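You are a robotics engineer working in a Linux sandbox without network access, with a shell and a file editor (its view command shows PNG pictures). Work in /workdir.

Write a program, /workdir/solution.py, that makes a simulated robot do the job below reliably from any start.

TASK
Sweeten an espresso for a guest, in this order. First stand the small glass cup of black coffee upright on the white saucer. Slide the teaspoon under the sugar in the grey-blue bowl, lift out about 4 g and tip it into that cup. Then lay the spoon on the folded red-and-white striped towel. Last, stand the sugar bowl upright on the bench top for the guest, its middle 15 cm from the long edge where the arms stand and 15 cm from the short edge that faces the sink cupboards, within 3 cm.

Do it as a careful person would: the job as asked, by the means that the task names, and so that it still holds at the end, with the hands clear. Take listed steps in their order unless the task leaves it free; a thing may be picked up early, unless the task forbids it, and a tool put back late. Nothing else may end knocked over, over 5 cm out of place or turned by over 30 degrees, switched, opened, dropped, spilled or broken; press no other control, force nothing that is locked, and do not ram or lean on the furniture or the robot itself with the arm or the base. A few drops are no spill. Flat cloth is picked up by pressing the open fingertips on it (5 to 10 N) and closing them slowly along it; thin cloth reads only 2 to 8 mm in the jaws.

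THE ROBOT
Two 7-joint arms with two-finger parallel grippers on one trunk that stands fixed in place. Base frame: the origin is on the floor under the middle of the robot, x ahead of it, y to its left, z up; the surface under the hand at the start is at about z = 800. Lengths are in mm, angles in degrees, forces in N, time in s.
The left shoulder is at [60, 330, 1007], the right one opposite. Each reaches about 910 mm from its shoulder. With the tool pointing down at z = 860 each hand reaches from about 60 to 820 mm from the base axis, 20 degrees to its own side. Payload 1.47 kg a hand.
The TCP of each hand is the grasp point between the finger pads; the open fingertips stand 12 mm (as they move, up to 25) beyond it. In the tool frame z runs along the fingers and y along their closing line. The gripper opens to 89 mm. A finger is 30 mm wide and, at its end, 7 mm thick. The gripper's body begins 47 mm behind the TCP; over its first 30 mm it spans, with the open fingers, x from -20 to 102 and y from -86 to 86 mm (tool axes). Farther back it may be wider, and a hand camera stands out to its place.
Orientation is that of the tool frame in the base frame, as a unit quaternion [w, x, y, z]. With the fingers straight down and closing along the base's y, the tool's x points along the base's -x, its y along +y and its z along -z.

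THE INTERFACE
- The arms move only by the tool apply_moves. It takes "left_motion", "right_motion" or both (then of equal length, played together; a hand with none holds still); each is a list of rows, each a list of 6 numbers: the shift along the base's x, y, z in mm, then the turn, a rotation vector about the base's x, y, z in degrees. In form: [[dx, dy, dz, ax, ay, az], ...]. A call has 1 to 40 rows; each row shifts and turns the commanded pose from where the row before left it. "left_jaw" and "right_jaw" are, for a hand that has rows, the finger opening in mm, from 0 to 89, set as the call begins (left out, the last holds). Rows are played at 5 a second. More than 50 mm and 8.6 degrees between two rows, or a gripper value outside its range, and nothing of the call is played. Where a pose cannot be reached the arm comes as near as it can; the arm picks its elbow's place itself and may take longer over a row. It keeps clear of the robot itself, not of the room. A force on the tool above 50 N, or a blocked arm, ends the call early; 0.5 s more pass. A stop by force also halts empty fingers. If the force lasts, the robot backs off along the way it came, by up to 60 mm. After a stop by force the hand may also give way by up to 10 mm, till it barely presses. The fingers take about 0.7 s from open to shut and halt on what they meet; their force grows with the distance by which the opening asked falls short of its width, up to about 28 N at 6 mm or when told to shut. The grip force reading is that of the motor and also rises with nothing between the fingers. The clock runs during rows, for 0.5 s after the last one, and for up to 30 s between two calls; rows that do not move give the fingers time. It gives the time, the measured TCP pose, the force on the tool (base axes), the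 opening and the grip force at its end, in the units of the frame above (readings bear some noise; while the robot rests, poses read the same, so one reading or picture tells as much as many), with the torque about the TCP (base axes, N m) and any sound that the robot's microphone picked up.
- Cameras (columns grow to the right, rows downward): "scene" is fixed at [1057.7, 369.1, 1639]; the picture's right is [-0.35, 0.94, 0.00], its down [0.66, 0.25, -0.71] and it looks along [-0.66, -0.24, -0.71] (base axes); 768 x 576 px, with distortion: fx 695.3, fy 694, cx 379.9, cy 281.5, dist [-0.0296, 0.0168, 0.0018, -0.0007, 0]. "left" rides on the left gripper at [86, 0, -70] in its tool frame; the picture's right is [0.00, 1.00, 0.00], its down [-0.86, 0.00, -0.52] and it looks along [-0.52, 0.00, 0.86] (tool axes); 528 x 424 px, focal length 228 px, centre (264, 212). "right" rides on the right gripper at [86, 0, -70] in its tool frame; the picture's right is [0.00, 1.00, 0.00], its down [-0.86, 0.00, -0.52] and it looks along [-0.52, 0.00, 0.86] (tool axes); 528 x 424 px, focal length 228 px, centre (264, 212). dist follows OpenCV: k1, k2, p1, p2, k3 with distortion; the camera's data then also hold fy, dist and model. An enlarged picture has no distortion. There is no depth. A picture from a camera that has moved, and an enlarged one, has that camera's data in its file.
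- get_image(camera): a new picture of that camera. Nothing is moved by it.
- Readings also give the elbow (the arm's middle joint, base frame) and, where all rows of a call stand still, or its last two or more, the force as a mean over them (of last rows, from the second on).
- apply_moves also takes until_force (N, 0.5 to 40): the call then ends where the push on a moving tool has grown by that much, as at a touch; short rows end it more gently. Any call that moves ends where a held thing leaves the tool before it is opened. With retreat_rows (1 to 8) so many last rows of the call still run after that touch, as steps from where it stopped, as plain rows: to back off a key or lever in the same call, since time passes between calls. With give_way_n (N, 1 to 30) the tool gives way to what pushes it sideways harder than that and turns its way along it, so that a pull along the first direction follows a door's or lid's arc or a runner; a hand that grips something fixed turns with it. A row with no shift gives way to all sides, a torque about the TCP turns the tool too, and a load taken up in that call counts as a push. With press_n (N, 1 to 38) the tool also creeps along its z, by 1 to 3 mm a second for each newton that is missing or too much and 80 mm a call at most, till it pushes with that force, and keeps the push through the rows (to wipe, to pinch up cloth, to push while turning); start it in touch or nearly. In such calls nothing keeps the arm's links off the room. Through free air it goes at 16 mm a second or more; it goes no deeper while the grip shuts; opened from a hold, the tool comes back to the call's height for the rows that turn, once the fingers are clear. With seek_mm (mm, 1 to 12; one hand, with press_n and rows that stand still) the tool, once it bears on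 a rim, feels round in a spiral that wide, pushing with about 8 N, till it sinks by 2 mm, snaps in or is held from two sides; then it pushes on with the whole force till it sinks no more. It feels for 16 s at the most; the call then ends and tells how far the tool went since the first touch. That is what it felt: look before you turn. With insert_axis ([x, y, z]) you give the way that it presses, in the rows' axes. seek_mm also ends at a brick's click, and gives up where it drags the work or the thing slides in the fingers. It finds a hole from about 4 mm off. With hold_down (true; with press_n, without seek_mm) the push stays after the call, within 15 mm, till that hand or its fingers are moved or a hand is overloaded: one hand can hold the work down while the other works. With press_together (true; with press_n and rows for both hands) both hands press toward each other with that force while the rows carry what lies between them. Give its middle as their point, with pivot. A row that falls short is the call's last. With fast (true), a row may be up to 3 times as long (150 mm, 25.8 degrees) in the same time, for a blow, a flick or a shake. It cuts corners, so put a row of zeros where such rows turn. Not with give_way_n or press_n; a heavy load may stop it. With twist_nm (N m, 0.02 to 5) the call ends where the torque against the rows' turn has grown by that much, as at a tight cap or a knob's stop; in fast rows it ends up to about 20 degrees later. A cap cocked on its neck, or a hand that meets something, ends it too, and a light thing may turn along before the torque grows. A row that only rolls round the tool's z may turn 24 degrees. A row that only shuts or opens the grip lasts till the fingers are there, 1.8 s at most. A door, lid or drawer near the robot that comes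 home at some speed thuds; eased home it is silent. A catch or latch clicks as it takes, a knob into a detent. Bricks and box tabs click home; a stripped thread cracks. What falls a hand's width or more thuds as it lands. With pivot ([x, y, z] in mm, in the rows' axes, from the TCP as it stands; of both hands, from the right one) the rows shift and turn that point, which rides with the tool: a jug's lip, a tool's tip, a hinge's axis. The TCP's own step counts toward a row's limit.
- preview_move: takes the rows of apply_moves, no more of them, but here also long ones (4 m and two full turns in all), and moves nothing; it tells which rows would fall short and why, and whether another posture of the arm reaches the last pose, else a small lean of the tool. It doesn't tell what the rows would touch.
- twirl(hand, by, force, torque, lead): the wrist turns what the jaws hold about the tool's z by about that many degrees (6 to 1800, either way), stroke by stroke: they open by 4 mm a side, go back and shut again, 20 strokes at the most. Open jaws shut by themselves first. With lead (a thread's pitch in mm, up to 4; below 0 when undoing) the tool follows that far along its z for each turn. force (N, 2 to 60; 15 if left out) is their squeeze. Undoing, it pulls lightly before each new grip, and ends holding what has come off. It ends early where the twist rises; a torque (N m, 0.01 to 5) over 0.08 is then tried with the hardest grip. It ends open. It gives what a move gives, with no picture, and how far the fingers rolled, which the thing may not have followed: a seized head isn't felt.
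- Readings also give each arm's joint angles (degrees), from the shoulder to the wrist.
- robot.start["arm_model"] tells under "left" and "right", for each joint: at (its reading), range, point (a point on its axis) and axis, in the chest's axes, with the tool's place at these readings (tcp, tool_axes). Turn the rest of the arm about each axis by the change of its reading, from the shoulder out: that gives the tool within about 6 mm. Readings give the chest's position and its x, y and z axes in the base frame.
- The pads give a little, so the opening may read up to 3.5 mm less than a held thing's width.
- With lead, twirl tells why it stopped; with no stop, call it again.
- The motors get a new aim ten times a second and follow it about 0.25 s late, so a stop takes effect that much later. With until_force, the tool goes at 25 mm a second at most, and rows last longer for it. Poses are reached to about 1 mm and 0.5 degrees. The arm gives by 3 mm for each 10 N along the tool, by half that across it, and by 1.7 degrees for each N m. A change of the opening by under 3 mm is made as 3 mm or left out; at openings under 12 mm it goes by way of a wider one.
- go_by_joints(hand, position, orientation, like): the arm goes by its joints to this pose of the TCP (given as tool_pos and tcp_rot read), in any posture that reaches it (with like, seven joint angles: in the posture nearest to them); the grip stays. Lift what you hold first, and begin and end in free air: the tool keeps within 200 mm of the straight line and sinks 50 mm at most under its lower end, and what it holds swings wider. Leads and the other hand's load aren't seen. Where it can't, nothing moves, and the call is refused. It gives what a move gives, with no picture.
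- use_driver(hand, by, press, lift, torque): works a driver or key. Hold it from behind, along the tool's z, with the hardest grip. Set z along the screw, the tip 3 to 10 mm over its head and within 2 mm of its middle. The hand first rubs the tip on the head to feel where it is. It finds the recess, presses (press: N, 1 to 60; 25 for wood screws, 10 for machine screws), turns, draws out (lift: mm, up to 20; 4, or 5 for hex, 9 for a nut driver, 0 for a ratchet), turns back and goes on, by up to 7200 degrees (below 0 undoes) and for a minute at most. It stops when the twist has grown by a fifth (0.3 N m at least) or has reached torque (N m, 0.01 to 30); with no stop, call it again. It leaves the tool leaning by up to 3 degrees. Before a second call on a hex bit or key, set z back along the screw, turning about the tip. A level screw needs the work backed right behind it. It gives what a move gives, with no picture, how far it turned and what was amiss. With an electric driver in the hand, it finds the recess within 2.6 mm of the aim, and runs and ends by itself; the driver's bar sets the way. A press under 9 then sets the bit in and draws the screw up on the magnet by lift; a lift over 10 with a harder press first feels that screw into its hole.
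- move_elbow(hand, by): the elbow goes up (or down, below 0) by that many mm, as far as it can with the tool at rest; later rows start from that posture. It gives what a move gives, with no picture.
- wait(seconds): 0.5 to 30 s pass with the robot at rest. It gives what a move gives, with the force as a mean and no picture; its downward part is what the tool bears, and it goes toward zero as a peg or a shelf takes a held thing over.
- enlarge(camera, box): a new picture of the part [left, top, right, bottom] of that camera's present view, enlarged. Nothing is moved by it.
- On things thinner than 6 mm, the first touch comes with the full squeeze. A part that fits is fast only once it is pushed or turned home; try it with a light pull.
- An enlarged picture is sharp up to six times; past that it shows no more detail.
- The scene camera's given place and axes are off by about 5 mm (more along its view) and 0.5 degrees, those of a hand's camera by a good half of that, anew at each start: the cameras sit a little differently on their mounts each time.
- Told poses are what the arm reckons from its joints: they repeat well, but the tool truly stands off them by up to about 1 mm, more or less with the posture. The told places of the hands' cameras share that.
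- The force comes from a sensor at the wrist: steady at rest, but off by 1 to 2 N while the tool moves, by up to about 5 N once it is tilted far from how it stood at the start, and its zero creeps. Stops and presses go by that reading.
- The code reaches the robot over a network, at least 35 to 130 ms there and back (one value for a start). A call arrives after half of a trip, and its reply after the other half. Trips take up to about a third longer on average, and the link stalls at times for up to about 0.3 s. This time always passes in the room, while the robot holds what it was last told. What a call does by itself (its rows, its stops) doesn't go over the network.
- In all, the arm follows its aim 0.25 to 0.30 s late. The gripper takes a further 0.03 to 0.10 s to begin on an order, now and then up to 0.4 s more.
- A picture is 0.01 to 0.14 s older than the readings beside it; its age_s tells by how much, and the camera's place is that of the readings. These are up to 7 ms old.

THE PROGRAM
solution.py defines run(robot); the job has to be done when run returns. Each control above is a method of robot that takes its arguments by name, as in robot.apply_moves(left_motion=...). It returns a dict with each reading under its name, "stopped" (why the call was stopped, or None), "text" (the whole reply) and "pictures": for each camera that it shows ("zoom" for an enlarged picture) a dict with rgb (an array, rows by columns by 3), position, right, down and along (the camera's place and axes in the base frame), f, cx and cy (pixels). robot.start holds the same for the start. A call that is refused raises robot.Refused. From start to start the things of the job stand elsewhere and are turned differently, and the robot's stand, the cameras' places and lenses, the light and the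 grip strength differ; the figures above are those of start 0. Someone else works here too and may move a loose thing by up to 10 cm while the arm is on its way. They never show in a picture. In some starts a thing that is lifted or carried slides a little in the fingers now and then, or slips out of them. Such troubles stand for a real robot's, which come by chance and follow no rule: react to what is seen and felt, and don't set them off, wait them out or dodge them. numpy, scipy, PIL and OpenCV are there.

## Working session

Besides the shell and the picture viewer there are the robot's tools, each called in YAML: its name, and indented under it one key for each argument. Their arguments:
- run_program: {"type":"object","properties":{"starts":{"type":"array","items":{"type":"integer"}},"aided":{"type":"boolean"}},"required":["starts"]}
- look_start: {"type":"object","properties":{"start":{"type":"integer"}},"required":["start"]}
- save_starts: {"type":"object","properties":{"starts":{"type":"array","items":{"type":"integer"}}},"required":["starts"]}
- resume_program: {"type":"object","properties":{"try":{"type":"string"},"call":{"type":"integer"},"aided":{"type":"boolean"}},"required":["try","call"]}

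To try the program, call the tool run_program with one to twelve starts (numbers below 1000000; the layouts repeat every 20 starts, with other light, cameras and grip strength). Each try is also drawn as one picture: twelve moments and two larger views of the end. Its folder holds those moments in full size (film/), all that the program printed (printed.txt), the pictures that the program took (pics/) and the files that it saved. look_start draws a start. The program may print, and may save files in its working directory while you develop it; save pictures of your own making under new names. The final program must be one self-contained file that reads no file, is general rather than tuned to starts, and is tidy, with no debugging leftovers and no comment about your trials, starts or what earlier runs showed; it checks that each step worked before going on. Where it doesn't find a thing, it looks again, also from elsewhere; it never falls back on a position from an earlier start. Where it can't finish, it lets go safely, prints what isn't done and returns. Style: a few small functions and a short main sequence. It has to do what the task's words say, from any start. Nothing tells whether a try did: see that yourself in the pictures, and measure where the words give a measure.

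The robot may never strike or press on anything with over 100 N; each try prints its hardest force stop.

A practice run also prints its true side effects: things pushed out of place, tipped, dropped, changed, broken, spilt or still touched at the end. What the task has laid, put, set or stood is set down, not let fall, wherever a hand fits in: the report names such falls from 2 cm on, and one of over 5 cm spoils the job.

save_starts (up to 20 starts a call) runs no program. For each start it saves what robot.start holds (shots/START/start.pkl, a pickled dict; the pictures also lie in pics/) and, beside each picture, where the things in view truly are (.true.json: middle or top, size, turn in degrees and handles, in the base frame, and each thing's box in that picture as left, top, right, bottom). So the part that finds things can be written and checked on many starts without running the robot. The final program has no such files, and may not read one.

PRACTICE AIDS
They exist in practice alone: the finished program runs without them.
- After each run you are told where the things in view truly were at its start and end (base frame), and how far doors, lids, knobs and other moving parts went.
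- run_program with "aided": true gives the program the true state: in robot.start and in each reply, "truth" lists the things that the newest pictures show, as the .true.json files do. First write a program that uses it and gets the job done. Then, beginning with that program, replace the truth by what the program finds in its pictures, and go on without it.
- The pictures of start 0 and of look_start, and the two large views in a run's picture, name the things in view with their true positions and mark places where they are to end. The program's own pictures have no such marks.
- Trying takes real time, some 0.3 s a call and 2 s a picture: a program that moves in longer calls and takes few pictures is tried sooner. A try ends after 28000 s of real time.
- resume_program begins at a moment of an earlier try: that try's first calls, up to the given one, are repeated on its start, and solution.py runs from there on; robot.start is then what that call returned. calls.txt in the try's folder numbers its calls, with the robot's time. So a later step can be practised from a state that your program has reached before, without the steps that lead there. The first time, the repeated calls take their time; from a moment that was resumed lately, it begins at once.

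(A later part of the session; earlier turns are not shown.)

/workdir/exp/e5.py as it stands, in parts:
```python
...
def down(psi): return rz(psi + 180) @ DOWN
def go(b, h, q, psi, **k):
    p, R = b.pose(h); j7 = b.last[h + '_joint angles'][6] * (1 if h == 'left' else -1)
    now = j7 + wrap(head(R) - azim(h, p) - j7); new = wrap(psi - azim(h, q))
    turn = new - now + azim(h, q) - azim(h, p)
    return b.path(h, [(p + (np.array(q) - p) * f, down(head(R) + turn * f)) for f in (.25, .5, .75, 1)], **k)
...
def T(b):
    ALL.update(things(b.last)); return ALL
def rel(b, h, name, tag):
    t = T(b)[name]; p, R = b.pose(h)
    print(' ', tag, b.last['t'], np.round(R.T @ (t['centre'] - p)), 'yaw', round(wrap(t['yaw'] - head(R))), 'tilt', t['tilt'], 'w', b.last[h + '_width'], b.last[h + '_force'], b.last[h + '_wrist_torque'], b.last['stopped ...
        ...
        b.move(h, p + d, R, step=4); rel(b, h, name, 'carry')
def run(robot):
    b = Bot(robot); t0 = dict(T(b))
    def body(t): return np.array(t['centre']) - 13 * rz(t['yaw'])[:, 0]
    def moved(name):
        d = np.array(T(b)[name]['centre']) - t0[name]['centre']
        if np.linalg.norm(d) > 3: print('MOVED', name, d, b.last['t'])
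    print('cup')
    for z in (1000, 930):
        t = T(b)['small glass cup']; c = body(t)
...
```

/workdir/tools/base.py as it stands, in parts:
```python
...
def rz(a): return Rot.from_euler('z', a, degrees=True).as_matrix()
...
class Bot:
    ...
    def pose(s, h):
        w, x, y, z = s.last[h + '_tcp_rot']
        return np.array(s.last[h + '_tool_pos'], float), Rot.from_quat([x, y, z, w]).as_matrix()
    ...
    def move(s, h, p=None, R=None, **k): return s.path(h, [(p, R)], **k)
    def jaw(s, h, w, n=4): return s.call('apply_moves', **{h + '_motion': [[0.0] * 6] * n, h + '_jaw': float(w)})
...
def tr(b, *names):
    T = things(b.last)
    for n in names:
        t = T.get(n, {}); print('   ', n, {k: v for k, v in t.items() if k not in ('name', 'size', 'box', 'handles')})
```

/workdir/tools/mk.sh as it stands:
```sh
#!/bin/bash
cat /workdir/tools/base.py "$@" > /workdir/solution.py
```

run_program:
  starts: [1,6,8]
  aided: true

```text
start 1: the program ran to its end; ended at 109 s after 52 calls; force stops 0; side effects: none; picture: runs/006_start1/film.png
truly, at the start (base frame, mm): small glass cup middle [655.0, 415.0, 838.0], turned 42.0 degrees; saucer middle [492.0, 102.0, 810.0], turned -170.0 degrees; teaspoon middle [419.0, -369.0, 807.0], turned 37.0 degrees; sugar bowl middle [450.0, -100.0, 883.0], turned -90.0 degrees; folded tea towel middle [653.0, -144.0, 808.0], turned 61.0 degrees; coffee bench front top [470.0, 470.0, 800.0], turned -90.0 degrees; sugar box middle [450.0, -100.0, 827.0], turned -90.0 degrees
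truly, at the end (base frame, mm): small glass cup middle [502.0, 110.0, 844.0], turned 42.0 degrees; saucer middle [492.0, 102.0, 810.0], turned -170.0 degrees; teaspoon middle [652.0, -144.0, 824.0], turned 17.0 degrees; sugar bowl middle [481.0, -329.0, 829.0], turned -90.0 degrees; folded tea towel middle [653.0, -144.0, 808.0], turned 61.0 degrees; coffee bench front top [470.0, 470.0, 800.0], turned -90.0 degrees; sugar box middle [450.0, -100.0, 827.0], turned -90.0 degrees; folding cup shelf middle [651.0, 778.0, 945.0], turned to 92.0 degrees (shut 0.0, open 92.0); used vanilla coffee capsule middle [667.0, 637.0, 814.0], turned -86.0 degrees; steel waste bowl middle [870.0, -370.0, 835.0], turned -90.0 degrees; decaf coffee capsule middle [824.0, -166.0, 818.0], turned 55.0 degrees
truly, parts that move: frother button slides from 0 (shut) to 2 (open) mm: -0 at the start, -0 to -0 on the way, -0 at the end; milk spout turns from 0 (shut) to 75 (open) degrees: 0 at the start, 0 to 0 on the way, 0 at the end; froth dial turns from -60 (shut) to 60 (open) degrees: 60 at the start, 60 to 60 on the way, 60 at the end; folding cup shelf turns from 0 (shut) to 92 (open) degrees: 92 at the start, 92 to 92 on the way, 92 at the end
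0. 19.] yaw -1 tilt 2 w 8.4 [0.1, 0.0, -0.6] [0.0, 0.03, -0.01] 
  carry 56.6 [39.  0. 19.] yaw -1 tilt 2 w 8.4 [0.2, 0.0, -0.5] [0.01, 0.04, 0.0] 
  carry 59.4 [39.  0. 19.] yaw -1 tilt 2 w 8.4 [0.2, -0.5, -0.7] [0.07, 0.04, -0.01] 
  carry 62.2 [39.  0. 19.] yaw -1 tilt 2 w 8.4 [0.2, -0.1, -0.8] [0.01, 0.04, -0.01] 
  carry 65.1 [39.  1. 19.] yaw -1 tilt 2 w 8.4 [0.2, -0.1, -0.5] [0.0, 0.05, -0.01] 
  over 68.9 [39. -0. 19.] yaw -1 tilt 2 w 8.4 [0.2, 0.0, -0.2] [-0.01, 0.04, -0.01] 
stopped stopped in row 8 (right hand): the force on the tool changed by as much as was asked; the commanded pose now lies on the row's line, as far along as the tool got
  down 73.1 [38.  0. 19.] yaw 0 tilt 2 w 8.4 [0.3, -0.3, 0.2] [0.02, 0.03, 0.0] stopped in row 8 (right hand): the force on the tool changed by as much as was asked; the commanded pose now lies on the row's line, as far along as the tool got
down 73.1 [615.4, -155.2, 843.1] [0.3, -0.3, 0.2] [0.02, 0.03, 0.0] 8.4 22.7 [37.7, 31.1, -23.9, 98.5, 15.0, 53.5, -9.6]
    teaspoon {'centre': [652.0, -144.0, 824.0], 'yaw': 17.0, 'tilt': 5, 'foot_top_z': [815.0, 832.0]}
bowl
  shut 84.2 [ -0. -44.  24.] yaw -90 tilt 1 w 7.3 [0.2, -0.4, -0.1] [-0.08, 0.05, -0.01] 
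  l20 85.7 [  0. -45.  24.] yaw -90 tilt 1 w 7.3 [0.0, -0.3, -2.9] [-0.06, 0.01, 0.0] 
  up 86.5 [ -0. -44.  24.] yaw -90 tilt 1 w 7.3 [0.2, -0.3, -2.8] [-0.07, 0.03, -0.01] 
  carry 89.1 [ -1. -45.  24.] yaw -90 tilt 1 w 7.3 [0.0, -0.1, -3.2] [-0.09, 0.01, -0.01] 
  carry 91.9 [  0. -44.  24.] yaw -90 tilt 1 w 7.3 [0.3, 0.2, -2.6] [-0.14, 0.04, 0.0] 
  carry 94.8 [ -0. -44.  24.] yaw -90 tilt 1 w 7.3 [-0.1, 0.0, -3.1] [-0.12, -0.01, -0.01] 
  carry 97.4 [ -0. -44.  24.] yaw -90 tilt 1 w 7.3 [-0.1, 0.0, -3.2] [-0.11, -0.01, -0.01] 
  over 101.2 [ -0. -45.  24.] yaw -90 tilt 1 w 7.3 [0.0, -0.5, -3.1] [-0.03, -0.01, -0.01] 
stopped stopped in row 14 (right hand): the force on the tool changed by as much as was asked; the commanded pose now lies on the row's line, as far along as the tool got
  down 106.4 [  0. -45.  24.] yaw -90 tilt 2 w 7.3 [0.3, -0.2, -2.5] [-0.07, 0.04, 0.0] stopped in row 14 (right hand): the force on the tool changed by as much as was asked; the commanded pose now lies on the row's line, as far along as the tool got
down 106.4 [480.8, -373.6, 853.8] [0.3, -0.2, -2.5] [-0.07, 0.04, 0.0] 7.3 23.1 [35.5, 1.4, -41.4, 136.1, 1.1, 43.1, -6.5]
    sugar bowl {'centre': [481.0, -329.0, 829.0], 'yaw': -90.0, 'tilt': 0, 'foot_top_z': [800.0, 858.0]}

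start 6: the program ran to its end; ended at 114 s after 52 calls; force stops 0; side effects: none; picture: runs/006_start6/film.png
truly, at the start (base frame, mm): small glass cup middle [674.0, 202.0, 838.0], turned -161.0 degrees; saucer middle [504.0, 395.0, 810.0], turned -171.0 degrees; teaspoon middle [445.0, -350.0, 807.0], turned -55.0 degrees; sugar bowl middle [450.0, -50.0, 883.0], turned -90.0 degrees; folded tea towel middle [665.0, -143.0, 808.0], turned 9.0 degrees; coffee bench front top [470.0, 520.0, 800.0], turned -90.0 degrees; sugar box middle [450.0, -50.0, 827.0], turned -90.0 degrees
truly, at the end (base frame, mm): small glass cup middle [492.0, 391.0, 844.0], turned -161.0 degrees; saucer middle [504.0, 395.0, 810.0], turned -171.0 degrees; teaspoon middle [440.0, -341.0, 807.0], turned -55.0 degrees; sugar bowl middle [479.0, -280.0, 829.0], turned -93.0 degrees; folded tea towel middle [665.0, -145.0, 808.0], turned 9.0 degrees; sugar box middle [450.0, -50.0, 827.0], turned -90.0 degrees; cup size dial middle [682.0, 745.0, 1063.0], turned to -50.0 degrees (shut -50.0, open 50.0); steam machine brew button middle [688.0, 747.0, 1031.0], slid to -0.0 (shut 0.0, open 2.0); used vanilla coffee capsule middle [667.0, 687.0, 814.0], turned -86.0 degrees; steel waste bowl middle [870.0, -320.0, 835.0], turned -90.0 degrees; folding cup shelf middle [651.0, 828.0, 945.0], turned to 92.0 degrees (shut 0.0, open 92.0); used dark coffee capsule middle [867.0, -301.0, 817.0], turned -90.0 degrees; steam wand middle [721.0, 757.0, 940.0], turned to 0.0 degrees (shut 0.0, open 72.0); decaf coffee capsule middle [824.0, -116.0, 818.0], turned 55.0 degrees
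truly, parts that move: froth dial turns from -60 (shut) to 60 (open) degrees: 60 at the start, 60 to 60 on the way, 60 at the end; latte machine capsule lid turns from 0 (shut) to 85 (open) degrees: -0 at the start, -0 to -0 on the way, -0 at the end; frother button slides from 0 (shut) to 2 (open) mm: -0 at the start, -0 to -0 on the way, -0 at the end; steam machine brew button slides from 0 (shut) to 2 (open) mm: -0 at the start, -0 to -0 on the way, -0 at the end; steam wand turns from 0 (shut) to 72 (open) degrees: 0 at the start, 0 to 0 on the way, 0 at the end; cup size dial turns from -50 (shut) to 50 (open) degrees: -50 at the start, -50 to -50 on the way, -50 at the end; folding cup shelf turns from 0 (shut) to 92 (open) degrees: 92 at the start, 92 to 92 on the way, 92 at the end
hing left the tool; the commanded pose is now the measured one
  carry 60.0 [ 52. -33. 171.] yaw 0 tilt 0 w 0.0 [0.3, 0.2, 0.3] [-0.03, 0.04, 0.0] 
  carry 62.9 [ 86. -10. 169.] yaw 0 tilt 0 w 0.0 [0.0, 0.4, 0.2] [-0.05, 0.0, 0.0] 
  carry 65.5 [ 61.  22. 170.] yaw 0 tilt 0 w 0.0 [0.0, 0.4, 0.4] [-0.06, -0.01, 0.0] 
  carry 68.2 [ 30.   0. 170.] yaw 0 tilt 0 w 0.0 [0.1, 0.4, 0.4] [-0.06, 0.03, -0.01] 
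  over 71.2 [-233.  121.  175.] yaw -72 tilt 0 w 0.0 [0.3, 0.4, 0.4] [-0.05, 0.04, -0.01] 
stopped stopped in row 10 (right hand): the force on the tool changed by as much as was asked; the commanded pose now lies on the row's line, as far along as the tool got
  down 75.9 [-233.  123.   36.] yaw -72 tilt 0 w 0.0 [-0.3, -0.1, 1.0] [0.0, 0.0, 0.0] stopped in row 10 (right hand): the force on the tool changed by as much as was asked; the commanded pose now lies on the row's line, as far along as the tool got
down 75.9 [626.2, -154.2, 841.9] [-0.3, -0.1, 1.0] [0.0, 0.0, 0.0] 0.0 22.8 [24.0, 31.4, -8.1, 95.4, 5.3, 53.8, -3.4]
    teaspoon {'centre': [440.0, -341.0, 807.0], 'yaw': -55.0, 'tilt': 0, 'foot_top_z': [800.0, 814.0]}
bowl
  shut 88.8 [ -0. -44.  23.] yaw -91 tilt 1 w 7.7 [-0.5, -0.3, 0.4] [-0.12, 0.07, 0.01] 
  l20 90.3 [ -0. -44.  24.] yaw -91 tilt 1 w 7.7 [-0.1, 0.3, -2.4] [-0.15, -0.01, -0.02] 
  up 91.1 [  0. -43.  24.] yaw -91 tilt 1 w 7.7 [0.2, 0.2, -2.8] [-0.16, 0.02, 0.0] 
  carry 94.0 [  0. -44.  26.] yaw -91 tilt 2 w 7.1 [0.4, 0.2, -2.1] [-0.15, 0.05, 0.0] 
  carry 96.8 [  0. -44.  25.] yaw -91 tilt 2 w 7.1 [0.5, 0.3, -2.2] [-0.16, 0.06, 0.01] 
  carry 99.8 [  0. -44.  26.] yaw -91 tilt 2 w 7.1 [0.1, 0.2, -2.4] [-0.15, 0.01, 0.0] 
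  carry 102.7 [  0. -44.  25.] yaw -91 tilt 2 w 7.1 [0.4, 0.0, -2.2] [-0.11, 0.05, 0.0] 
  over 106.6 [  0. -44.  25.] yaw -91 tilt 2 w 7.1 [0.3, -0.1, -2.8] [-0.11, 0.04, 0.0] 
stopped stopped in row 11 (right hand): the force on the tool changed by as much as was asked; the commanded pose now lies on the row's line, as far along as the tool got
  down 111.2 [ -1. -44.  31.] yaw -94 tilt 2 w 7.1 [0.4, 0.0, -2.3] [-0.13, 0.05, 0.01] stopped in row 11 (right hand): the force on the tool changed by as much as was asked; the commanded pose now lies on the row's line, as far along as the tool got
down 111.2 [479.8, -324.3, 860.4] [0.4, 0.0, -2.3] [-0.13, 0.05, 0.01] 7.1 28.0 [16.7, -0.5, -16.0, 136.6, 0.0, 43.7, 0.8]
    sugar bowl {'centre': [479.0, -280.0, 829.0], 'yaw': -93.0, 'tilt': 0, 'foot_top_z': [800.0, 858.0]}

start 8: the program ran to its end; ended at 111 s after 52 calls; force stops 0; side effects: none; picture: runs/006_start8/film.png
truly, at the start (base frame, mm): small glass cup middle [676.0, 284.0, 838.0], turned 164.0 degrees; saucer middle [455.0, 337.0, 810.0], turned 49.0 degrees; teaspoon middle [584.0, -365.0, 807.0], turned 42.0 degrees; sugar bowl middle [450.0, -50.0, 883.0], turned -90.0 degrees; folded tea towel middle [646.0, -136.0, 808.0], turned 149.0 degrees; coffee bench front top [470.0, 520.0, 800.0], turned -90.0 degrees; sugar box middle [450.0, -50.0, 827.0], turned -90.0 degrees; used vanilla coffee capsule middle [667.0, 687.0, 814.0], turned -86.0 degrees; steam wand middle [721.0, 757.0, 940.0], turned to 0.0 degrees (shut 0.0, open 72.0)
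truly, at the end (base frame, mm): small glass cup middle [443.0, 341.0, 844.0], turned 164.0 degrees; saucer middle [455.0, 337.0, 810.0], turned 49.0 degrees; teaspoon middle [579.0, -375.0, 807.0], turned 51.0 degrees; sugar bowl middle [481.0, -279.0, 829.0], turned -90.0 degrees; folded tea towel middle [646.0, -138.0, 808.0], turned 150.0 degrees; coffee bench front top [470.0, 520.0, 800.0], turned -90.0 degrees; sugar box middle [450.0, -50.0, 827.0], turned -90.0 degrees; used vanilla coffee capsule middle [667.0, 687.0, 814.0], turned -86.0 degrees; steel waste bowl middle [870.0, -320.0, 835.0], turned -90.0 degrees; used dark coffee capsule middle [867.0, -301.0, 817.0], turned -90.0 degrees; used mild coffee capsule middle [874.0, -340.0, 817.0], turned -20.0 degrees; decaf coffee capsule middle [824.0, -116.0, 818.0], turned 55.0 degrees
truly, parts that move: steam wand turns from 0 (shut) to 72 (open) degrees: 0 at the start, 0 to 0 on the way, 0 at the end; froth dial turns from -60 (shut) to 60 (open) degrees: 60 at the start, 60 to 60 on the way, 60 at the end; latte machine capsule lid turns from 0 (shut) to 85 (open) degrees: -0 at the start, -0 to -0 on the way, -0 at the end; frother button slides from 0 (shut) to 2 (open) mm: -0 at the start, -0 to -0 on the way, -0 at the end; espresso button slides from 0 (shut) to 2 (open) mm: -0 at the start, -0 to -0 on the way, -0 at the end
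ng left the tool; the commanded pose is now the measured one
  carry 58.1 [ 57.  30. 170.] yaw 9 tilt 0 w 0.0 [0.0, 0.0, 0.2] [0.0, 0.0, 0.0] 
  carry 60.7 [ 32.  60. 169.] yaw 9 tilt 0 w 0.0 [0.0, 0.2, 0.1] [-0.03, 0.0, 0.0] 
  carry 63.4 [  2.  33. 169.] yaw 9 tilt 0 w 0.0 [-0.4, 0.1, 0.0] [-0.01, -0.06, 0.0] 
  carry 66.1 [ 28.   2. 169.] yaw 9 tilt 0 w 0.0 [-0.2, 0.0, -0.1] [0.0, -0.03, -0.01] 
  over 69.1 [-97. 207. 173.] yaw 33 tilt 0 w 0.0 [-0.1, 0.0, 0.2] [0.0, -0.04, 0.0] 
stopped stopped in row 10 (right hand): the force on the tool changed by as much as was asked; the commanded pose now lies on the row's line, as far along as the tool got
  down 73.8 [-97. 207.  34.] yaw 33 tilt 0 w 0.0 [0.1, -0.3, 0.7] [0.03, -0.01, 0.0] stopped in row 10 (right hand): the force on the tool changed by as much as was asked; the commanded pose now lies on the row's line, as far along as the tool got
down 73.8 [607.6, -148.4, 840.7] [0.1, -0.3, 0.7] [0.03, -0.01, 0.0] 0.0 21.8 [38.8, 30.5, -23.9, 99.9, 15.0, 52.8, -9.4]
    teaspoon {'centre': [579.0, -375.0, 807.0], 'yaw': 51.0, 'tilt': 0, 'foot_top_z': [800.0, 814.0]}
bowl
  shut 85.4 [  0. -44.  23.] yaw -90 tilt 2 w 7.3 [0.4, -0.2, 0.2] [-0.13, -0.03, -0.01] 
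  l20 86.9 [ -0. -45.  24.] yaw -90 tilt 2 w 7.3 [-0.1, 0.3, -2.7] [-0.16, -0.02, -0.01] 
  up 87.8 [  0. -45.  24.] yaw -90 tilt 2 w 7.3 [-0.2, 0.0, -2.6] [-0.12, -0.04, 0.0] 
  carry 90.6 [ -0. -45.  23.] yaw -90 tilt 2 w 7.3 [0.0, 0.2, -2.4] [-0.14, 0.0, 0.0] 
  carry 93.5 [  0. -44.  24.] yaw -90 tilt 2 w 7.3 [-0.2, 0.1, -2.7] [-0.13, -0.04, 0.0] 
  carry 96.3 [ -0. -44.  24.] yaw -90 tilt 2 w 7.3 [-0.3, -0.2, -2.5] [-0.08, -0.06, 0.0] 
  carry 99.0 [ -0. -44.  23.] yaw -90 tilt 2 w 7.3 [0.2, 0.0, -2.7] [-0.12, 0.01, 0.01] 
  over 102.9 [ -0. -45.  26.] yaw -90 tilt 2 w 7.3 [-0.1, 0.0, -2.4] [-0.12, -0.03, 0.0] 
stopped stopped in row 12 (right hand): the force on the tool changed by as much as was asked; the commanded pose now lies on the row's line, as far along as the tool got
  down 108.0 [  0. -44.  26.] yaw -90 tilt 2 w 7.3 [0.0, 0.1, -2.3] [-0.14, -0.01, 0.01] stopped in row 12 (right hand): the force on the tool changed by as much as was asked; the commanded pose now lies on the row's line, as far along as the tool got
down 108.0 [480.8, -323.1, 855.6] [0.0, 0.1, -2.3] [-0.14, -0.01, 0.01] 7.3 27.4 [38.3, 0.1, -37.4, 137.0, 0.2, 42.4, 0.6]
    sugar bowl {'centre': [481.0, -279.0, 829.0], 'yaw': -90.0, 'tilt': 0, 'foot_top_z': [800.0, 858.0]}
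```

```bash
cd /workdir; for s in 6 8; do echo == $s; grep -v '^stopped' runs/006_start$s/printed.txt | cut -c1-130 | sed -n 1,24p; done; grep -v '^stopped' runs/006_start1/printed.txt | cut -c1-130 | sed -n 1,16p
```

```text
== 6
cup
  shut 10.1 [13. -0. 20.] yaw 0 tilt 0 w 55.3 [-0.1, 0.0, -0.1] [0.01, 0.0, 0.0] 
  l20 11.5 [13. -0. 20.] yaw 0 tilt 0 w 55.3 [-0.2, 0.0, -1.2] [0.0, -0.02, 0.0] 
  up 12.6 [13. -0. 19.] yaw 0 tilt 0 w 55.3 [0.4, 0.1, -1.1] [0.0, 0.05, 0.01] 
  carry 15.3 [13. -0. 19.] yaw 0 tilt 0 w 55.3 [0.0, -0.1, -1.4] [0.02, 0.0, 0.0] 
  carry 18.2 [13. -0. 20.] yaw 0 tilt 0 w 55.3 [0.1, -0.1, -1.3] [0.02, 0.02, 0.0] 
  carry 21.0 [13. -0. 20.] yaw 0 tilt 0 w 55.3 [0.1, 0.0, -1.3] [0.01, 0.0, 0.0] 
  carry 23.7 [14. -1. 20.] yaw 0 tilt 0 w 55.3 [-0.2, 0.3, -1.1] [-0.04, -0.03, 0.0] 
  over 28.0 [13. -0. 20.] yaw 0 tilt 0 w 55.3 [0.2, -0.3, -1.2] [0.06, 0.02, 0.0] 
  down 32.1 [13.  0. 20.] yaw 0 tilt 0 w 55.3 [0.1, 0.2, 0.2] [-0.03, 0.02, 0.0] stopped in row 10 (left hand): the force on the t
down 32.1 [504.6, 395.0, 864.1] [0.1, 0.2, 0.2] [-0.03, 0.02, 0.0] 55.3 28.0 [19.6, 4.8, -28.1, 130.3, 2.8, 45.4, -171.3]
    small glass cup {'centre': [492.0, 391.0, 844.0], 'yaw': -161.0, 'tilt': 0, 'foot_top_z': [806.0, 882.0]}
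spoon
over 45.8 [422.2, -317.9, 929.9] [0.2, 0.1, 0.1] [-0.01, 0.04, -0.01] 21.6 0.0 [20.3, -19.4, -17.4, 142.1, -6.9, 56.2, 62.6]
  shut 52.5 [40.  1. 20.] yaw -1 tilt 1 w 8.3 [0.1, 0.1, 0.2] [0.01, 0.02, -0.01] 
  l20 53.9 [40.  1. 20.] yaw -1 tilt 1 w 8.3 [0.1, 0.1, 0.0] [0.01, 0.02, -0.01] 
  up 55.3 [ 29.  -0. 102.] yaw 0 tilt 1 w 0.0 [-0.1, 0.3, 0.1] [-0.05, -0.01, -0.01] stopped in row 5 (right hand): the held thing
  carry 60.0 [ 52. -33. 171.] yaw 0 tilt 0 w 0.0 [0.3, 0.2, 0.3] [-0.03, 0.04, 0.0] 
  carry 62.9 [ 86. -10. 169.] yaw 0 tilt 0 w 0.0 [0.0, 0.4, 0.2] [-0.05, 0.0, 0.0] 
  carry 65.5 [ 61.  22. 170.] yaw 0 tilt 0 w 0.0 [0.0, 0.4, 0.4] [-0.06, -0.01, 0.0] 
  carry 68.2 [ 30.   0. 170.] yaw 0 tilt 0 w 0.0 [0.1, 0.4, 0.4] [-0.06, 0.03, -0.01] 
  over 71.2 [-233.  121.  175.] yaw -72 tilt 0 w 0.0 [0.3, 0.4, 0.4] [-0.05, 0.04, -0.01] 
  down 75.9 [-233.  123.   36.] yaw -72 tilt 0 w 0.0 [-0.3, -0.1, 1.0] [0.0, 0.0, 0.0] stopped in row 10 (right hand): the force o
down 75.9 [626.2, -154.2, 841.9] [-0.3, -0.1, 1.0] [0.0, 0.0, 0.0] 0.0 22.8 [24.0, 31.4, -8.1, 95.4, 5.3, 53.8, -3.4]
== 8
cup
  shut 9.4 [13. -0. 19.] yaw 0 tilt 0 w 55.2 [-0.1, -0.2, 0.1] [0.03, -0.02, 0.0] 
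  l20 10.9 [13. -0. 19.] yaw 0 tilt 0 w 55.2 [0.2, 0.0, -0.9] [0.0, 0.02, 0.0] 
  up 12.0 [13. -0. 18.] yaw 0 tilt 0 w 55.2 [-0.2, -0.2, -1.1] [0.03, -0.03, 0.0] 
  carry 14.9 [13.  0. 18.] yaw 0 tilt 0 w 55.2 [0.4, 0.0, -0.7] [0.0, 0.06, 0.01] 
  carry 17.8 [14. -1. 19.] yaw 0 tilt 0 w 55.2 [0.2, -0.6, -1.0] [0.09, 0.02, 0.01] 
  carry 20.6 [13. -1. 19.] yaw 0 tilt 0 w 55.2 [0.2, 0.0, -1.1] [-0.01, 0.01, 0.0] 
  carry 23.3 [13.  0. 19.] yaw 0 tilt 0 w 55.2 [0.3, 0.4, -0.9] [-0.06, 0.03, 0.0] 
  over 27.4 [14. -1. 19.] yaw 0 tilt 0 w 55.2 [0.3, -0.2, -1.1] [0.04, 0.04, 0.01] 
  down 31.3 [13. -0. 19.] yaw 0 tilt 0 w 55.2 [0.3, 0.1, 0.1] [0.03, 0.03, 0.01] stopped in row 10 (left hand): the force on the t
down 31.3 [455.5, 337.7, 863.5] [0.3, 0.1, 0.1] [0.03, 0.03, 0.01] 55.2 26.9 [-16.7, -5.4, 15.6, 141.3, 2.1, 43.8, 160.9]
    small glass cup {'centre': [443.0, 341.0, 844.0], 'yaw': 164.0, 'tilt': 0, 'foot_top_z': [806.0, 882.0]}
spoon
over 43.5 [553.7, -391.0, 929.7] [0.0, -0.1, 0.2] [0.0, -0.01, 0.0] 22.1 0.0 [24.9, 8.8, -33.3, 114.2, 5.3, 58.6, -52.6]
  shut 50.3 [39.  0. 19.] yaw -1 tilt 1 w 8.4 [0.0, -0.4, 0.1] [0.03, 0.01, 0.0] 
  l20 51.7 [39.  0. 19.] yaw -1 tilt 1 w 8.4 [-0.4, -0.3, -0.1] [0.03, -0.05, 0.0] 
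  up 53.2 [28.  4. 99.] yaw 9 tilt 0 w 0.0 [0.3, 0.2, 0.1] [-0.02, 0.02, 0.0] stopped in row 5 (right hand): the held thing left t
  carry 58.1 [ 57.  30. 170.] yaw 9 tilt 0 w 0.0 [0.0, 0.0, 0.2] [0.0, 0.0, 0.0] 
  carry 60.7 [ 32.  60. 169.] yaw 9 tilt 0 w 0.0 [0.0, 0.2, 0.1] [-0.03, 0.0, 0.0] 
  carry 63.4 [  2.  33. 169.] yaw 9 tilt 0 w 0.0 [-0.4, 0.1, 0.0] [-0.01, -0.06, 0.0] 
  carry 66.1 [ 28.   2. 169.] yaw 9 tilt 0 w 0.0 [-0.2, 0.0, -0.1] [0.0, -0.03, -0.01] 
  over 69.1 [-97. 207. 173.] yaw 33 tilt 0 w 0.0 [-0.1, 0.0, 0.2] [0.0, -0.04, 0.0] 
  down 73.8 [-97. 207.  34.] yaw 33 tilt 0 w 0.0 [0.1, -0.3, 0.7] [0.03, -0.01, 0.0] stopped in row 10 (right hand): the force on 
down 73.8 [607.6, -148.4, 840.7] [0.1, -0.3, 0.7] [0.03, -0.01, 0.0] 0.0 21.8 [38.8, 30.5, -23.9, 99.9, 15.0, 52.8, -9.4]
cup
  shut 9.1 [-12.  -0.  20.] yaw 180 tilt 0 w 55.2 [-0.2, 0.0, 0.0] [0.01, -0.01, 0.0] 
  l20 10.6 [-13.  -1.  19.] yaw 180 tilt 0 w 55.2 [-0.3, -0.5, -1.3] [0.09, -0.04, -0.01] 
  up 11.6 [-12.  -1.  20.] yaw 180 tilt 0 w 55.2 [-0.1, 0.0, -1.6] [-0.01, -0.01, -0.01] 
  carry 14.4 [-12.  -0.  19.] yaw 180 tilt 0 w 55.2 [-0.5, -0.1, -1.1] [0.0, -0.07, 0.0] 
  carry 17.0 [-13.  -0.  19.] yaw 180 tilt 0 w 55.2 [0.0, 0.1, -1.4] [-0.01, -0.01, 0.01] 
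  carry 19.6 [-12.  -0.  19.] yaw 180 tilt 0 w 55.2 [0.1, -0.3, -1.5] [0.04, 0.02, 0.0] 
  carry 22.5 [-13.  -1.  19.] yaw 180 tilt 0 w 55.2 [-0.2, 0.0, -1.3] [0.0, -0.02, 0.01] 
  over 27.7 [-12.  -1.  20.] yaw 180 tilt 0 w 55.2 [-0.2, -0.1, -1.3] [0.03, -0.02, 0.01] 
  down 31.4 [-12.  -0.  20.] yaw 180 tilt 0 w 55.2 [-0.1, -0.2, -0.1] [0.05, -0.03, 0.01] stopped in row 11 (left hand): the force
down 31.4 [492.9, 102.0, 863.9] [-0.1, -0.2, -0.1] [0.05, -0.03, 0.01] 55.2 22.1 [76.5, 17.3, -50.9, 120.8, 17.2, 49.4, -122.1]
    small glass cup {'centre': [502.0, 110.0, 844.0], 'yaw': 42.0, 'tilt': 0, 'foot_top_z': [806.0, 882.0]}
spoon
over 43.5 [385.9, -392.8, 928.6] [0.2, -0.2, -0.9] [0.04, 0.03, -0.01] 22.1 0.0 [29.8, -31.2, -37.6, 146.5, -21.3, 60.8, -30.1]
  shut 50.1 [38.  0. 19.] yaw -1 tilt 2 w 8.4 [0.4, -0.4, 0.2] [0.04, 0.09, -0.01] 
  l20 51.5 [39. -0. 19.] yaw -1 tilt 2 w 8.4 [0.4, 0.2, -0.5] [-0.03, 0.07, 0.0] 
```

```bash
cd /workdir && python3 - <<'E'
s=open('exp/e5.py').read()
head=s[:s.index('def run(robot)')]
open('exp/common.py','w').write('''import builtins
_f = open('log.txt', 'w')
def print(*a): builtins.print(*a, file=_f, flush=True)
'''+head)
E
cat > exp/e6.py <<'E'
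def run(robot):
    b = Bot(robot); T(b)
    for k in range(5):
        t = T(b)['teaspoon']; g = np.array(t['centre']) - (40 if k < 3 else 15) * rz(t['yaw'])[:, 0]
        if t['tilt'] > 20: break
        go(b, 'right', [g[0], g[1], 900], t['yaw'], jaw=22)
        t = T(b)['teaspoon']; g = np.array(t['centre']) - (40 if k < 3 else 15) * rz(t['yaw'])[:, 0]
        b.move('right', [g[0], g[1], 832], down(t['yaw']), step=20); b.move('right', [g[0], g[1], 820], down(t['yaw']), step=2, until_force=3)
        b.move('right', b.pose('right')[0] + [0, 0, 0.5], still=1); b.jaw('right', 0, 5)
        p, R = b.pose('right'); rel(b, 'right', 'teaspoon', 'shut%d' % k)
        for d in [[0, 0, 20], [0, 0, 40], [0, 0, 60], [0, 0, 80], [0, 0, 100]] + [[-40, 0, 100], [0, 0, 100]] * 4:
            b.move('right', p + d, R, step=5); rel(b, 'right', 'teaspoon', str(d))
            if b.last['right_width'] < 2: break
        else:
            b.move('right', p + [0, 0, 1], R, step=10); b.jaw('right', 22)
        b.move('right', p + [0, 0, 80], R, jaw=22); tr(b, 'teaspoon')
E
tools/mk.sh exp/common.py exp/e6.py
```

```text
(no output)
```

run_program:
  starts: [6,8]
  aided: true

```text
start 6: the program ran to its end; ended at 182 s after 95 calls; force stops 0; side effects: none; picture: runs/007_start6/film.png
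truly, at the start (base frame, mm): small glass cup middle [674.0, 202.0, 838.0], turned -161.0 degrees; saucer middle [504.0, 395.0, 810.0], turned -171.0 degrees; teaspoon middle [445.0, -350.0, 807.0], turned -55.0 degrees; sugar bowl middle [450.0, -50.0, 883.0], turned -90.0 degrees; folded tea towel middle [665.0, -143.0, 808.0], turned 9.0 degrees; coffee bench front top [470.0, 520.0, 800.0], turned -90.0 degrees; sugar box middle [450.0, -50.0, 827.0], turned -90.0 degrees
truly, at the end (base frame, mm): small glass cup middle [674.0, 202.0, 838.0], turned -161.0 degrees; saucer middle [504.0, 395.0, 810.0], turned -171.0 degrees; teaspoon middle [356.0, -363.0, 807.0], turned -82.0 degrees; sugar bowl middle [450.0, -50.0, 883.0], turned -90.0 degrees; folded tea towel middle [665.0, -143.0, 808.0], turned 9.0 degrees; coffee bench front top [470.0, 520.0, 800.0], turned -90.0 degrees; sugar box middle [450.0, -50.0, 827.0], turned -90.0 degrees

start 8: the program ran to its end; ended at 132 s after 73 calls; force stops 0; side effects: teaspoon tipped; picture: runs/007_start8/film.png
truly, at the start (base frame, mm): small glass cup middle [676.0, 284.0, 838.0], turned 164.0 degrees; saucer middle [455.0, 337.0, 810.0], turned 49.0 degrees; teaspoon middle [584.0, -365.0, 807.0], turned 42.0 degrees; sugar bowl middle [450.0, -50.0, 883.0], turned -90.0 degrees; folded tea towel middle [646.0, -136.0, 808.0], turned 149.0 degrees; coffee bench front top [470.0, 520.0, 800.0], turned -90.0 degrees; sugar box middle [450.0, -50.0, 827.0], turned -90.0 degrees; used vanilla coffee capsule middle [667.0, 687.0, 814.0], turned -86.0 degrees; steam wand middle [721.0, 757.0, 940.0], turned to 0.0 degrees (shut 0.0, open 72.0)
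truly, at the end (base frame, mm): small glass cup middle [676.0, 284.0, 838.0], turned 164.0 degrees; saucer middle [455.0, 337.0, 810.0], turned 49.0 degrees; teaspoon middle [585.0, -351.0, 808.0], turned 42.0 degrees; sugar bowl middle [450.0, -50.0, 883.0], turned -90.0 degrees; folded tea towel middle [646.0, -136.0, 808.0], turned 149.0 degrees; coffee bench front top [470.0, 520.0, 800.0], turned -90.0 degrees; steel waste bowl middle [870.0, -320.0, 835.0], turned -90.0 degrees; used dark coffee capsule middle [867.0, -301.0, 817.0], turned -90.0 degrees; used mild coffee capsule middle [874.0, -340.0, 817.0], turned -20.0 degrees; decaf coffee capsule middle [824.0, -116.0, 818.0], turned 55.0 degrees; vanilla coffee capsule middle [872.0, -169.0, 818.0], turned 105.0 degrees; sugar box middle [450.0, -50.0, 827.0], turned -90.0 degrees; decaf coffee capsule middle [873.0, -118.0, 818.0], turned -180.0 degrees; vanilla coffee capsule middle [918.0, -169.0, 818.0], turned -101.0 degrees; wooden capsule tray middle [875.0, -95.0, 809.0], turned -93.0 degrees; mild coffee capsule middle [877.0, -69.0, 818.0], turned 104.0 degrees
truly, parts that move: steam wand turns from 0 (shut) to 72 (open) degrees: 0 at the start, 0 to 0 on the way, 0 at the end
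```

```bash
cd /workdir; for s in 6 8; do echo == $s; grep -v '^stopped' runs/007_start$s/log.txt | sed 's/ \[[-0-9. ,]*\] \[[-0-9. ,]*\] / /' | cut -c1-100 | awk '{printf "%s |", $0} /teaspoon/{print ""}' | sed 's/  */ /g; s/yaw/y/g; s/tilt/t/g; s/\[[-0-9]*, 0, \([0-9]*\)\]/h\1/g'; done
```

```text
== 6
 shut0 13.2 [40. 0. 19.] y -1 t 0 w 8.8 | h20 14.7 [40. 1. 19.] y -1 t 0 w 8.8 | h40 16.3 [40. 0. 19.] y -1 t 0 w 8.8 | h60 17.8 [40. 0. 19.] y -1 t 0 w 8.8 | h80 19.4 [26. 26. 85.] y -12 t 163 w 2.0 | h100 19.9 [-1. 80. 99.] y -26 t 19 w 0.0 stopped in row 1 (right hand): the held thing | teaspoon {'centre': [356.0, -363.0, 807.0], 'y': -80.0, 't': 18, 'foot_top_z': [796.0, 819. |
 shut1 29.1 [40. -2. 19.] y 7 t 32 w 7.7 | h20 30.5 [40. -2. 18.] y 9 t 93 w 3.2 | h40 32.2 [40. -3. 17.] y 9 t 93 w 3.2 | h60 33.6 [40. -2. 18.] y 9 t 93 w 3.2 | h80 35.3 [41. -2. 17.] y 9 t 93 w 3.2 | h100 36.7 [40. -2. 17.] y 9 t 93 w 3.2 | h100 39.2 [41. -2. 18.] y 8 t 93 w 3.2 | h100 41.6 [40. -3. 18.] y 9 t 92 w 3.2 | h100 44.1 [40. -3. 18.] y 9 t 92 w 3.2 | h100 46.6 [41. -2. 18.] y 9 t 93 w 3.2 | h100 49.0 [40. -2. 18.] y 9 t 92 w 3.2 | h100 51.3 [40. -3. 18.] y 9 t 92 w 3.2 | h100 53.5 [40. -2. 17.] y 9 t 92 w 3.2 | h100 56.0 [41. -3. 17.] y 9 t 92 w 3.2 | teaspoon {'centre': [371.0, -360.0, 807.0], 'y': -61.0, 't': 13, 'foot_top_z': [797.0, 818. |
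 shut2 69.0 [39. 3. 19.] y -7 t 28 w 7.7 | h20 70.5 [39. 3. 17.] y -9 t 88 w 2.7 | h40 72.2 [39. 3. 17.] y -9 t 88 w 2.7 | h60 73.8 [39. 3. 17.] y -9 t 88 w 2.7 | h80 75.5 [39. 3. 18.] y -9 t 88 w 2.7 | h100 76.9 [38. 3. 17.] y -9 t 87 w 2.7 | h100 79.2 [39. 2. 17.] y -9 t 87 w 2.7 | h100 81.4 [39. 2. 17.] y -9 t 87 w 2.7 | h100 83.7 [39. 2. 17.] y -9 t 87 w 2.7 | h100 86.2 [37. 3. 16.] y -10 t 86 w 2.7 | h100 88.6 [37. 3. 16.] y -10 t 86 w 2.7 | h100 91.1 [37. 4. 16.] y -10 t 86 w 2.7 | h100 93.5 [36. 3. 16.] y -10 t 86 w 2.7 | h100 95.8 [37. 3. 16.] y -10 t 86 w 2.7 | teaspoon {'centre': [358.0, -364.0, 807.0], 'y': -81.0, 't': 5, 'foot_top_z': [799.0, 815.0 |
 shut3 109.0 [15. 1. 19.] y 0 t 5 w 7.7 | h20 110.4 [14. -0. 18.] y 0 t 5 w 7.7 | h40 111.9 [14. 0. 19.] y 0 t 5 w 7.7 | h60 113.5 [15. -0. 19.] y 0 t 5 w 7.7 | h80 115.2 [15. 0. 18.] y 0 t 5 w 7.7 | h100 116.8 [15. -0. 19.] y 0 t 5 w 7.7 | h100 119.1 [15. 0. 18.] y 0 t 4 w 7.7 | h100 121.6 [14. 0. 18.] y 0 t 5 w 7.7 | h100 124.2 [14. 0. 18.] y 1 t 4 w 7.7 | h100 126.7 [15. -0. 18.] y 0 t 5 w 7.7 | h100 128.9 [14. -0. 19.] y 1 t 4 w 7.7 | h100 131.2 [14. 0. 20.] y 0 t 4 w 7.7 | h100 133.6 [14. -0. 20.] y 0 t 4 w 7.7 | h100 136.1 [14. 0. 20.] y 0 t 4 w 7.7 | teaspoon {'centre': [357.0, -363.0, 807.0], 'y': -81.0, 't': 5, 'foot_top_z': [799.0, 815.0 |
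 shut4 149.2 [15. 1. 19.] y 0 t 5 w 7.7 | h20 150.7 [15. 0. 19.] y 0 t 5 w 7.7 | h40 152.1 [15. 0. 18.] y 0 t 5 w 7.7 | h60 153.6 [15. 0. 18.] y 0 t 5 w 7.7 | h80 155.1 [15. -0. 19.] y 0 t 5 w 7.7 | h100 156.7 [15. -0. 18.] y 0 t 5 w 7.7 | h100 159.2 [15. 0. 18.] y 1 t 5 w 7.7 | h100 161.7 [15. 0. 18.] y 0 t 5 w 7.7 | h100 164.1 [14. 0. 19.] y 0 t 5 w 7.7 | h100 166.5 [15. -0. 18.] y 0 t 5 w 7.7 | h100 169.0 [14. 0. 19.] y 0 t 4 w 7.7 | h100 171.4 [15. 0. 18.] y 0 t 3 w 7.7 | h100 173.9 [15. 0. 19.] y 0 t 3 w 7.7 | h100 176.4 [15. 0. 19.] y 0 t 3 w 7.7 | teaspoon {'centre': [356.0, -363.0, 807.0], 'y': -82.0, 't': 3, 'foot_top_z': [799.0, 815.0 |
== 8
 shut0 11.0 [127. 5. 18.] y 0 t 0 w 0.0 | h20 12.4 [127. 5. 39.] y 0 t 0 w 0.0 | teaspoon {'centre': [652.0, -310.0, 807.0], 'y': 42.0, 't': 0, 'foot_top_z': [800.0, 814.0] |
 shut1 21.2 [40. -0. 18.] y 0 t 0 w 8.7 | h20 22.7 [40. 0. 18.] y 0 t 0 w 8.7 | h40 24.4 [40. 0. 18.] y 0 t 0 w 8.7 | h60 25.9 [40. 0. 19.] y 0 t 0 w 8.7 | h80 27.6 [38. -0. 19.] y 0 t 2 w 8.4 | h100 29.2 [ 15. -4. 116.] y -6 t 6 w 0.0 stopped in row 4 (right hand): the held thin | teaspoon {'centre': [630.0, -324.0, 807.0], 'y': 36.0, 't': 3, 'foot_top_z': [799.0, 815.0] |
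 shut2 38.3 [41. 0. 18.] y 0 t 3 w 8.7 | h20 39.7 [41. -0. 18.] y 0 t 3 w 8.7 | h40 41.2 [41. -1. 18.] y 0 t 3 w 8.7 | h60 42.8 [41. -0. 19.] y 0 t 3 w 8.7 | h80 44.5 [41. -1. 19.] y 0 t 3 w 8.7 | h100 46.0 [41. -0. 18.] y 0 t 3 w 8.7 | h100 48.2 [40. -0. 18.] y 0 t 3 w 8.7 | h100 50.7 [41. 0. 18.] y 0 t 3 w 8.7 | h100 53.2 [41. -0. 19.] y 0 t 3 w 8.7 | h100 55.4 [41. 0. 18.] y 0 t 3 w 8.7 | h100 57.9 [41. 0. 18.] y 0 t 3 w 8.7 | h100 60.1 [41. -1. 18.] y 0 t 3 w 8.7 | h100 62.4 [41. -1. 18.] y 0 t 3 w 8.7 | h100 64.9 [41. -0. 18.] y 0 t 3 w 8.7 | teaspoon {'centre': [630.0, -324.0, 807.0], 'y': 36.0, 't': 5, 'foot_top_z': [799.0, 815.0] |
 shut3 78.0 [15. -0. 18.] y 1 t 5 w 7.6 | h20 79.4 [15. -1. 18.] y 1 t 5 w 7.6 | h40 80.9 [15. -1. 18.] y 1 t 5 w 7.6 | h60 82.5 [16. -0. 18.] y 1 t 5 w 7.6 | h80 84.2 [15. -1. 18.] y 1 t 5 w 7.6 | h100 85.7 [15. -1. 18.] y 1 t 5 w 7.6 | h100 88.0 [15. -0. 18.] y 1 t 5 w 7.6 | h100 90.4 [15. -1. 18.] y 1 t 5 w 7.6 | h100 92.9 [15. -0. 18.] y 1 t 5 w 7.6 | h100 95.4 [15. -1. 18.] y 1 t 5 w 7.6 | h100 97.7 [15. -1. 18.] y 1 t 5 w 7.6 | h100 100.1 [15. -1. 18.] y 1 t 5 w 7.6 | h100 102.6 [15. -0. 18.] y 1 t 5 w 7.6 | h100 105.1 [15. -0. 18.] y 1 t 5 w 7.6 | teaspoon {'centre': [629.0, -323.0, 807.0], 'y': 37.0, 't': 5, 'foot_top_z': [799.0, 815.0] |
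 shut4 118.4 [15. -0. 18.] y 0 t 5 w 7.6 | h20 120.0 [15. 0. 18.] y 0 t 5 w 7.6 | h40 121.5 [15. -0. 18.] y 0 t 5 w 7.6 | h60 122.9 [16. 0. 18.] y 0 t 5 w 7.6 | h80 124.4 [15. 0. 19.] y 0 t 5 w 7.6 | h100 125.8 [15. -0. 18.] y 0 t 5 w 7.6 | h100 128.3 [15. -0. 18.] y 0 t 5 w 7.6 | h100 130.5 [-35. -3. 117.] y 5 t 176 w 0.0 stopped in row 9 (right hand): the held th | teaspoon {'centre': [585.0, -351.0, 808.0], 'y': 42.0, 't': 176, 'foot_top_z': [797.0, 819. |
```

```bash
cd /workdir && cat > exp/e7.py <<'E'
def run(robot):
    b = Bot(robot); T(b); U = 2
    for k in range(3):
        t = T(b)['teaspoon']; g = np.array(t['centre']) + U * rz(t['yaw'])[:, 0]
        if t['tilt'] > 20: break
        go(b, 'right', [g[0], g[1], 900], t['yaw'], jaw=18)
        for z in (870, 845):
            b.move('right', [g[0], g[1], z], down(t['yaw']), step=20)
            t = T(b)['teaspoon']; g2 = np.array(t['centre']) + U * rz(t['yaw'])[:, 0]
            if np.linalg.norm(g2 - g) > 5: print('moved before', z, b.last['t'], g2 - g); g = g2; go(b, 'right', [g[0], g[1], 870], t['yaw'])
        b.move('right', [g[0], g[1], 832], down(t['yaw']), step=20); b.move('right', [g[0], g[1], 820], down(t['yaw']), step=2, until_force=3)
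        b.move('right', b.pose('right')[0] + [0, 0, 0.5], still=1); b.jaw('right', 0, 5)
        p, R = b.pose('right'); last = None
        for d in [[0, 0, 0], [0, 0, 20], [0, 0, 40], [0, 0, 60], [0, 0, 80], [0, 0, 100], [0, 0, 140]] + [[-40, 0, 140], [40, 0, 140]] * 6:
            b.move('right', p + d, R, step=8)
            t = T(b)['teaspoon']; q, Q = b.pose('right'); now = np.r_[Q.T @ (t['centre'] - q), t['tilt'], b.last['right_width'] * 5]
            if last is None or np.abs(now - last).max() > 1.3: print(k, b.last['t'], d, np.round(now[:4], 1), b.last['right_width']); last = now
            if b.last['right_width'] < 2: break
        else:
            b.move('right', p + [0, 0, 1], R, step=10); b.jaw('right', 18)
        b.move('right', p + [0, 0, 80], R, jaw=18); print('end', b.last['t'], T(b)['teaspoon']['tilt'])
E
tools/mk.sh exp/common.py exp/e7.py
```

```text
(no output)
```

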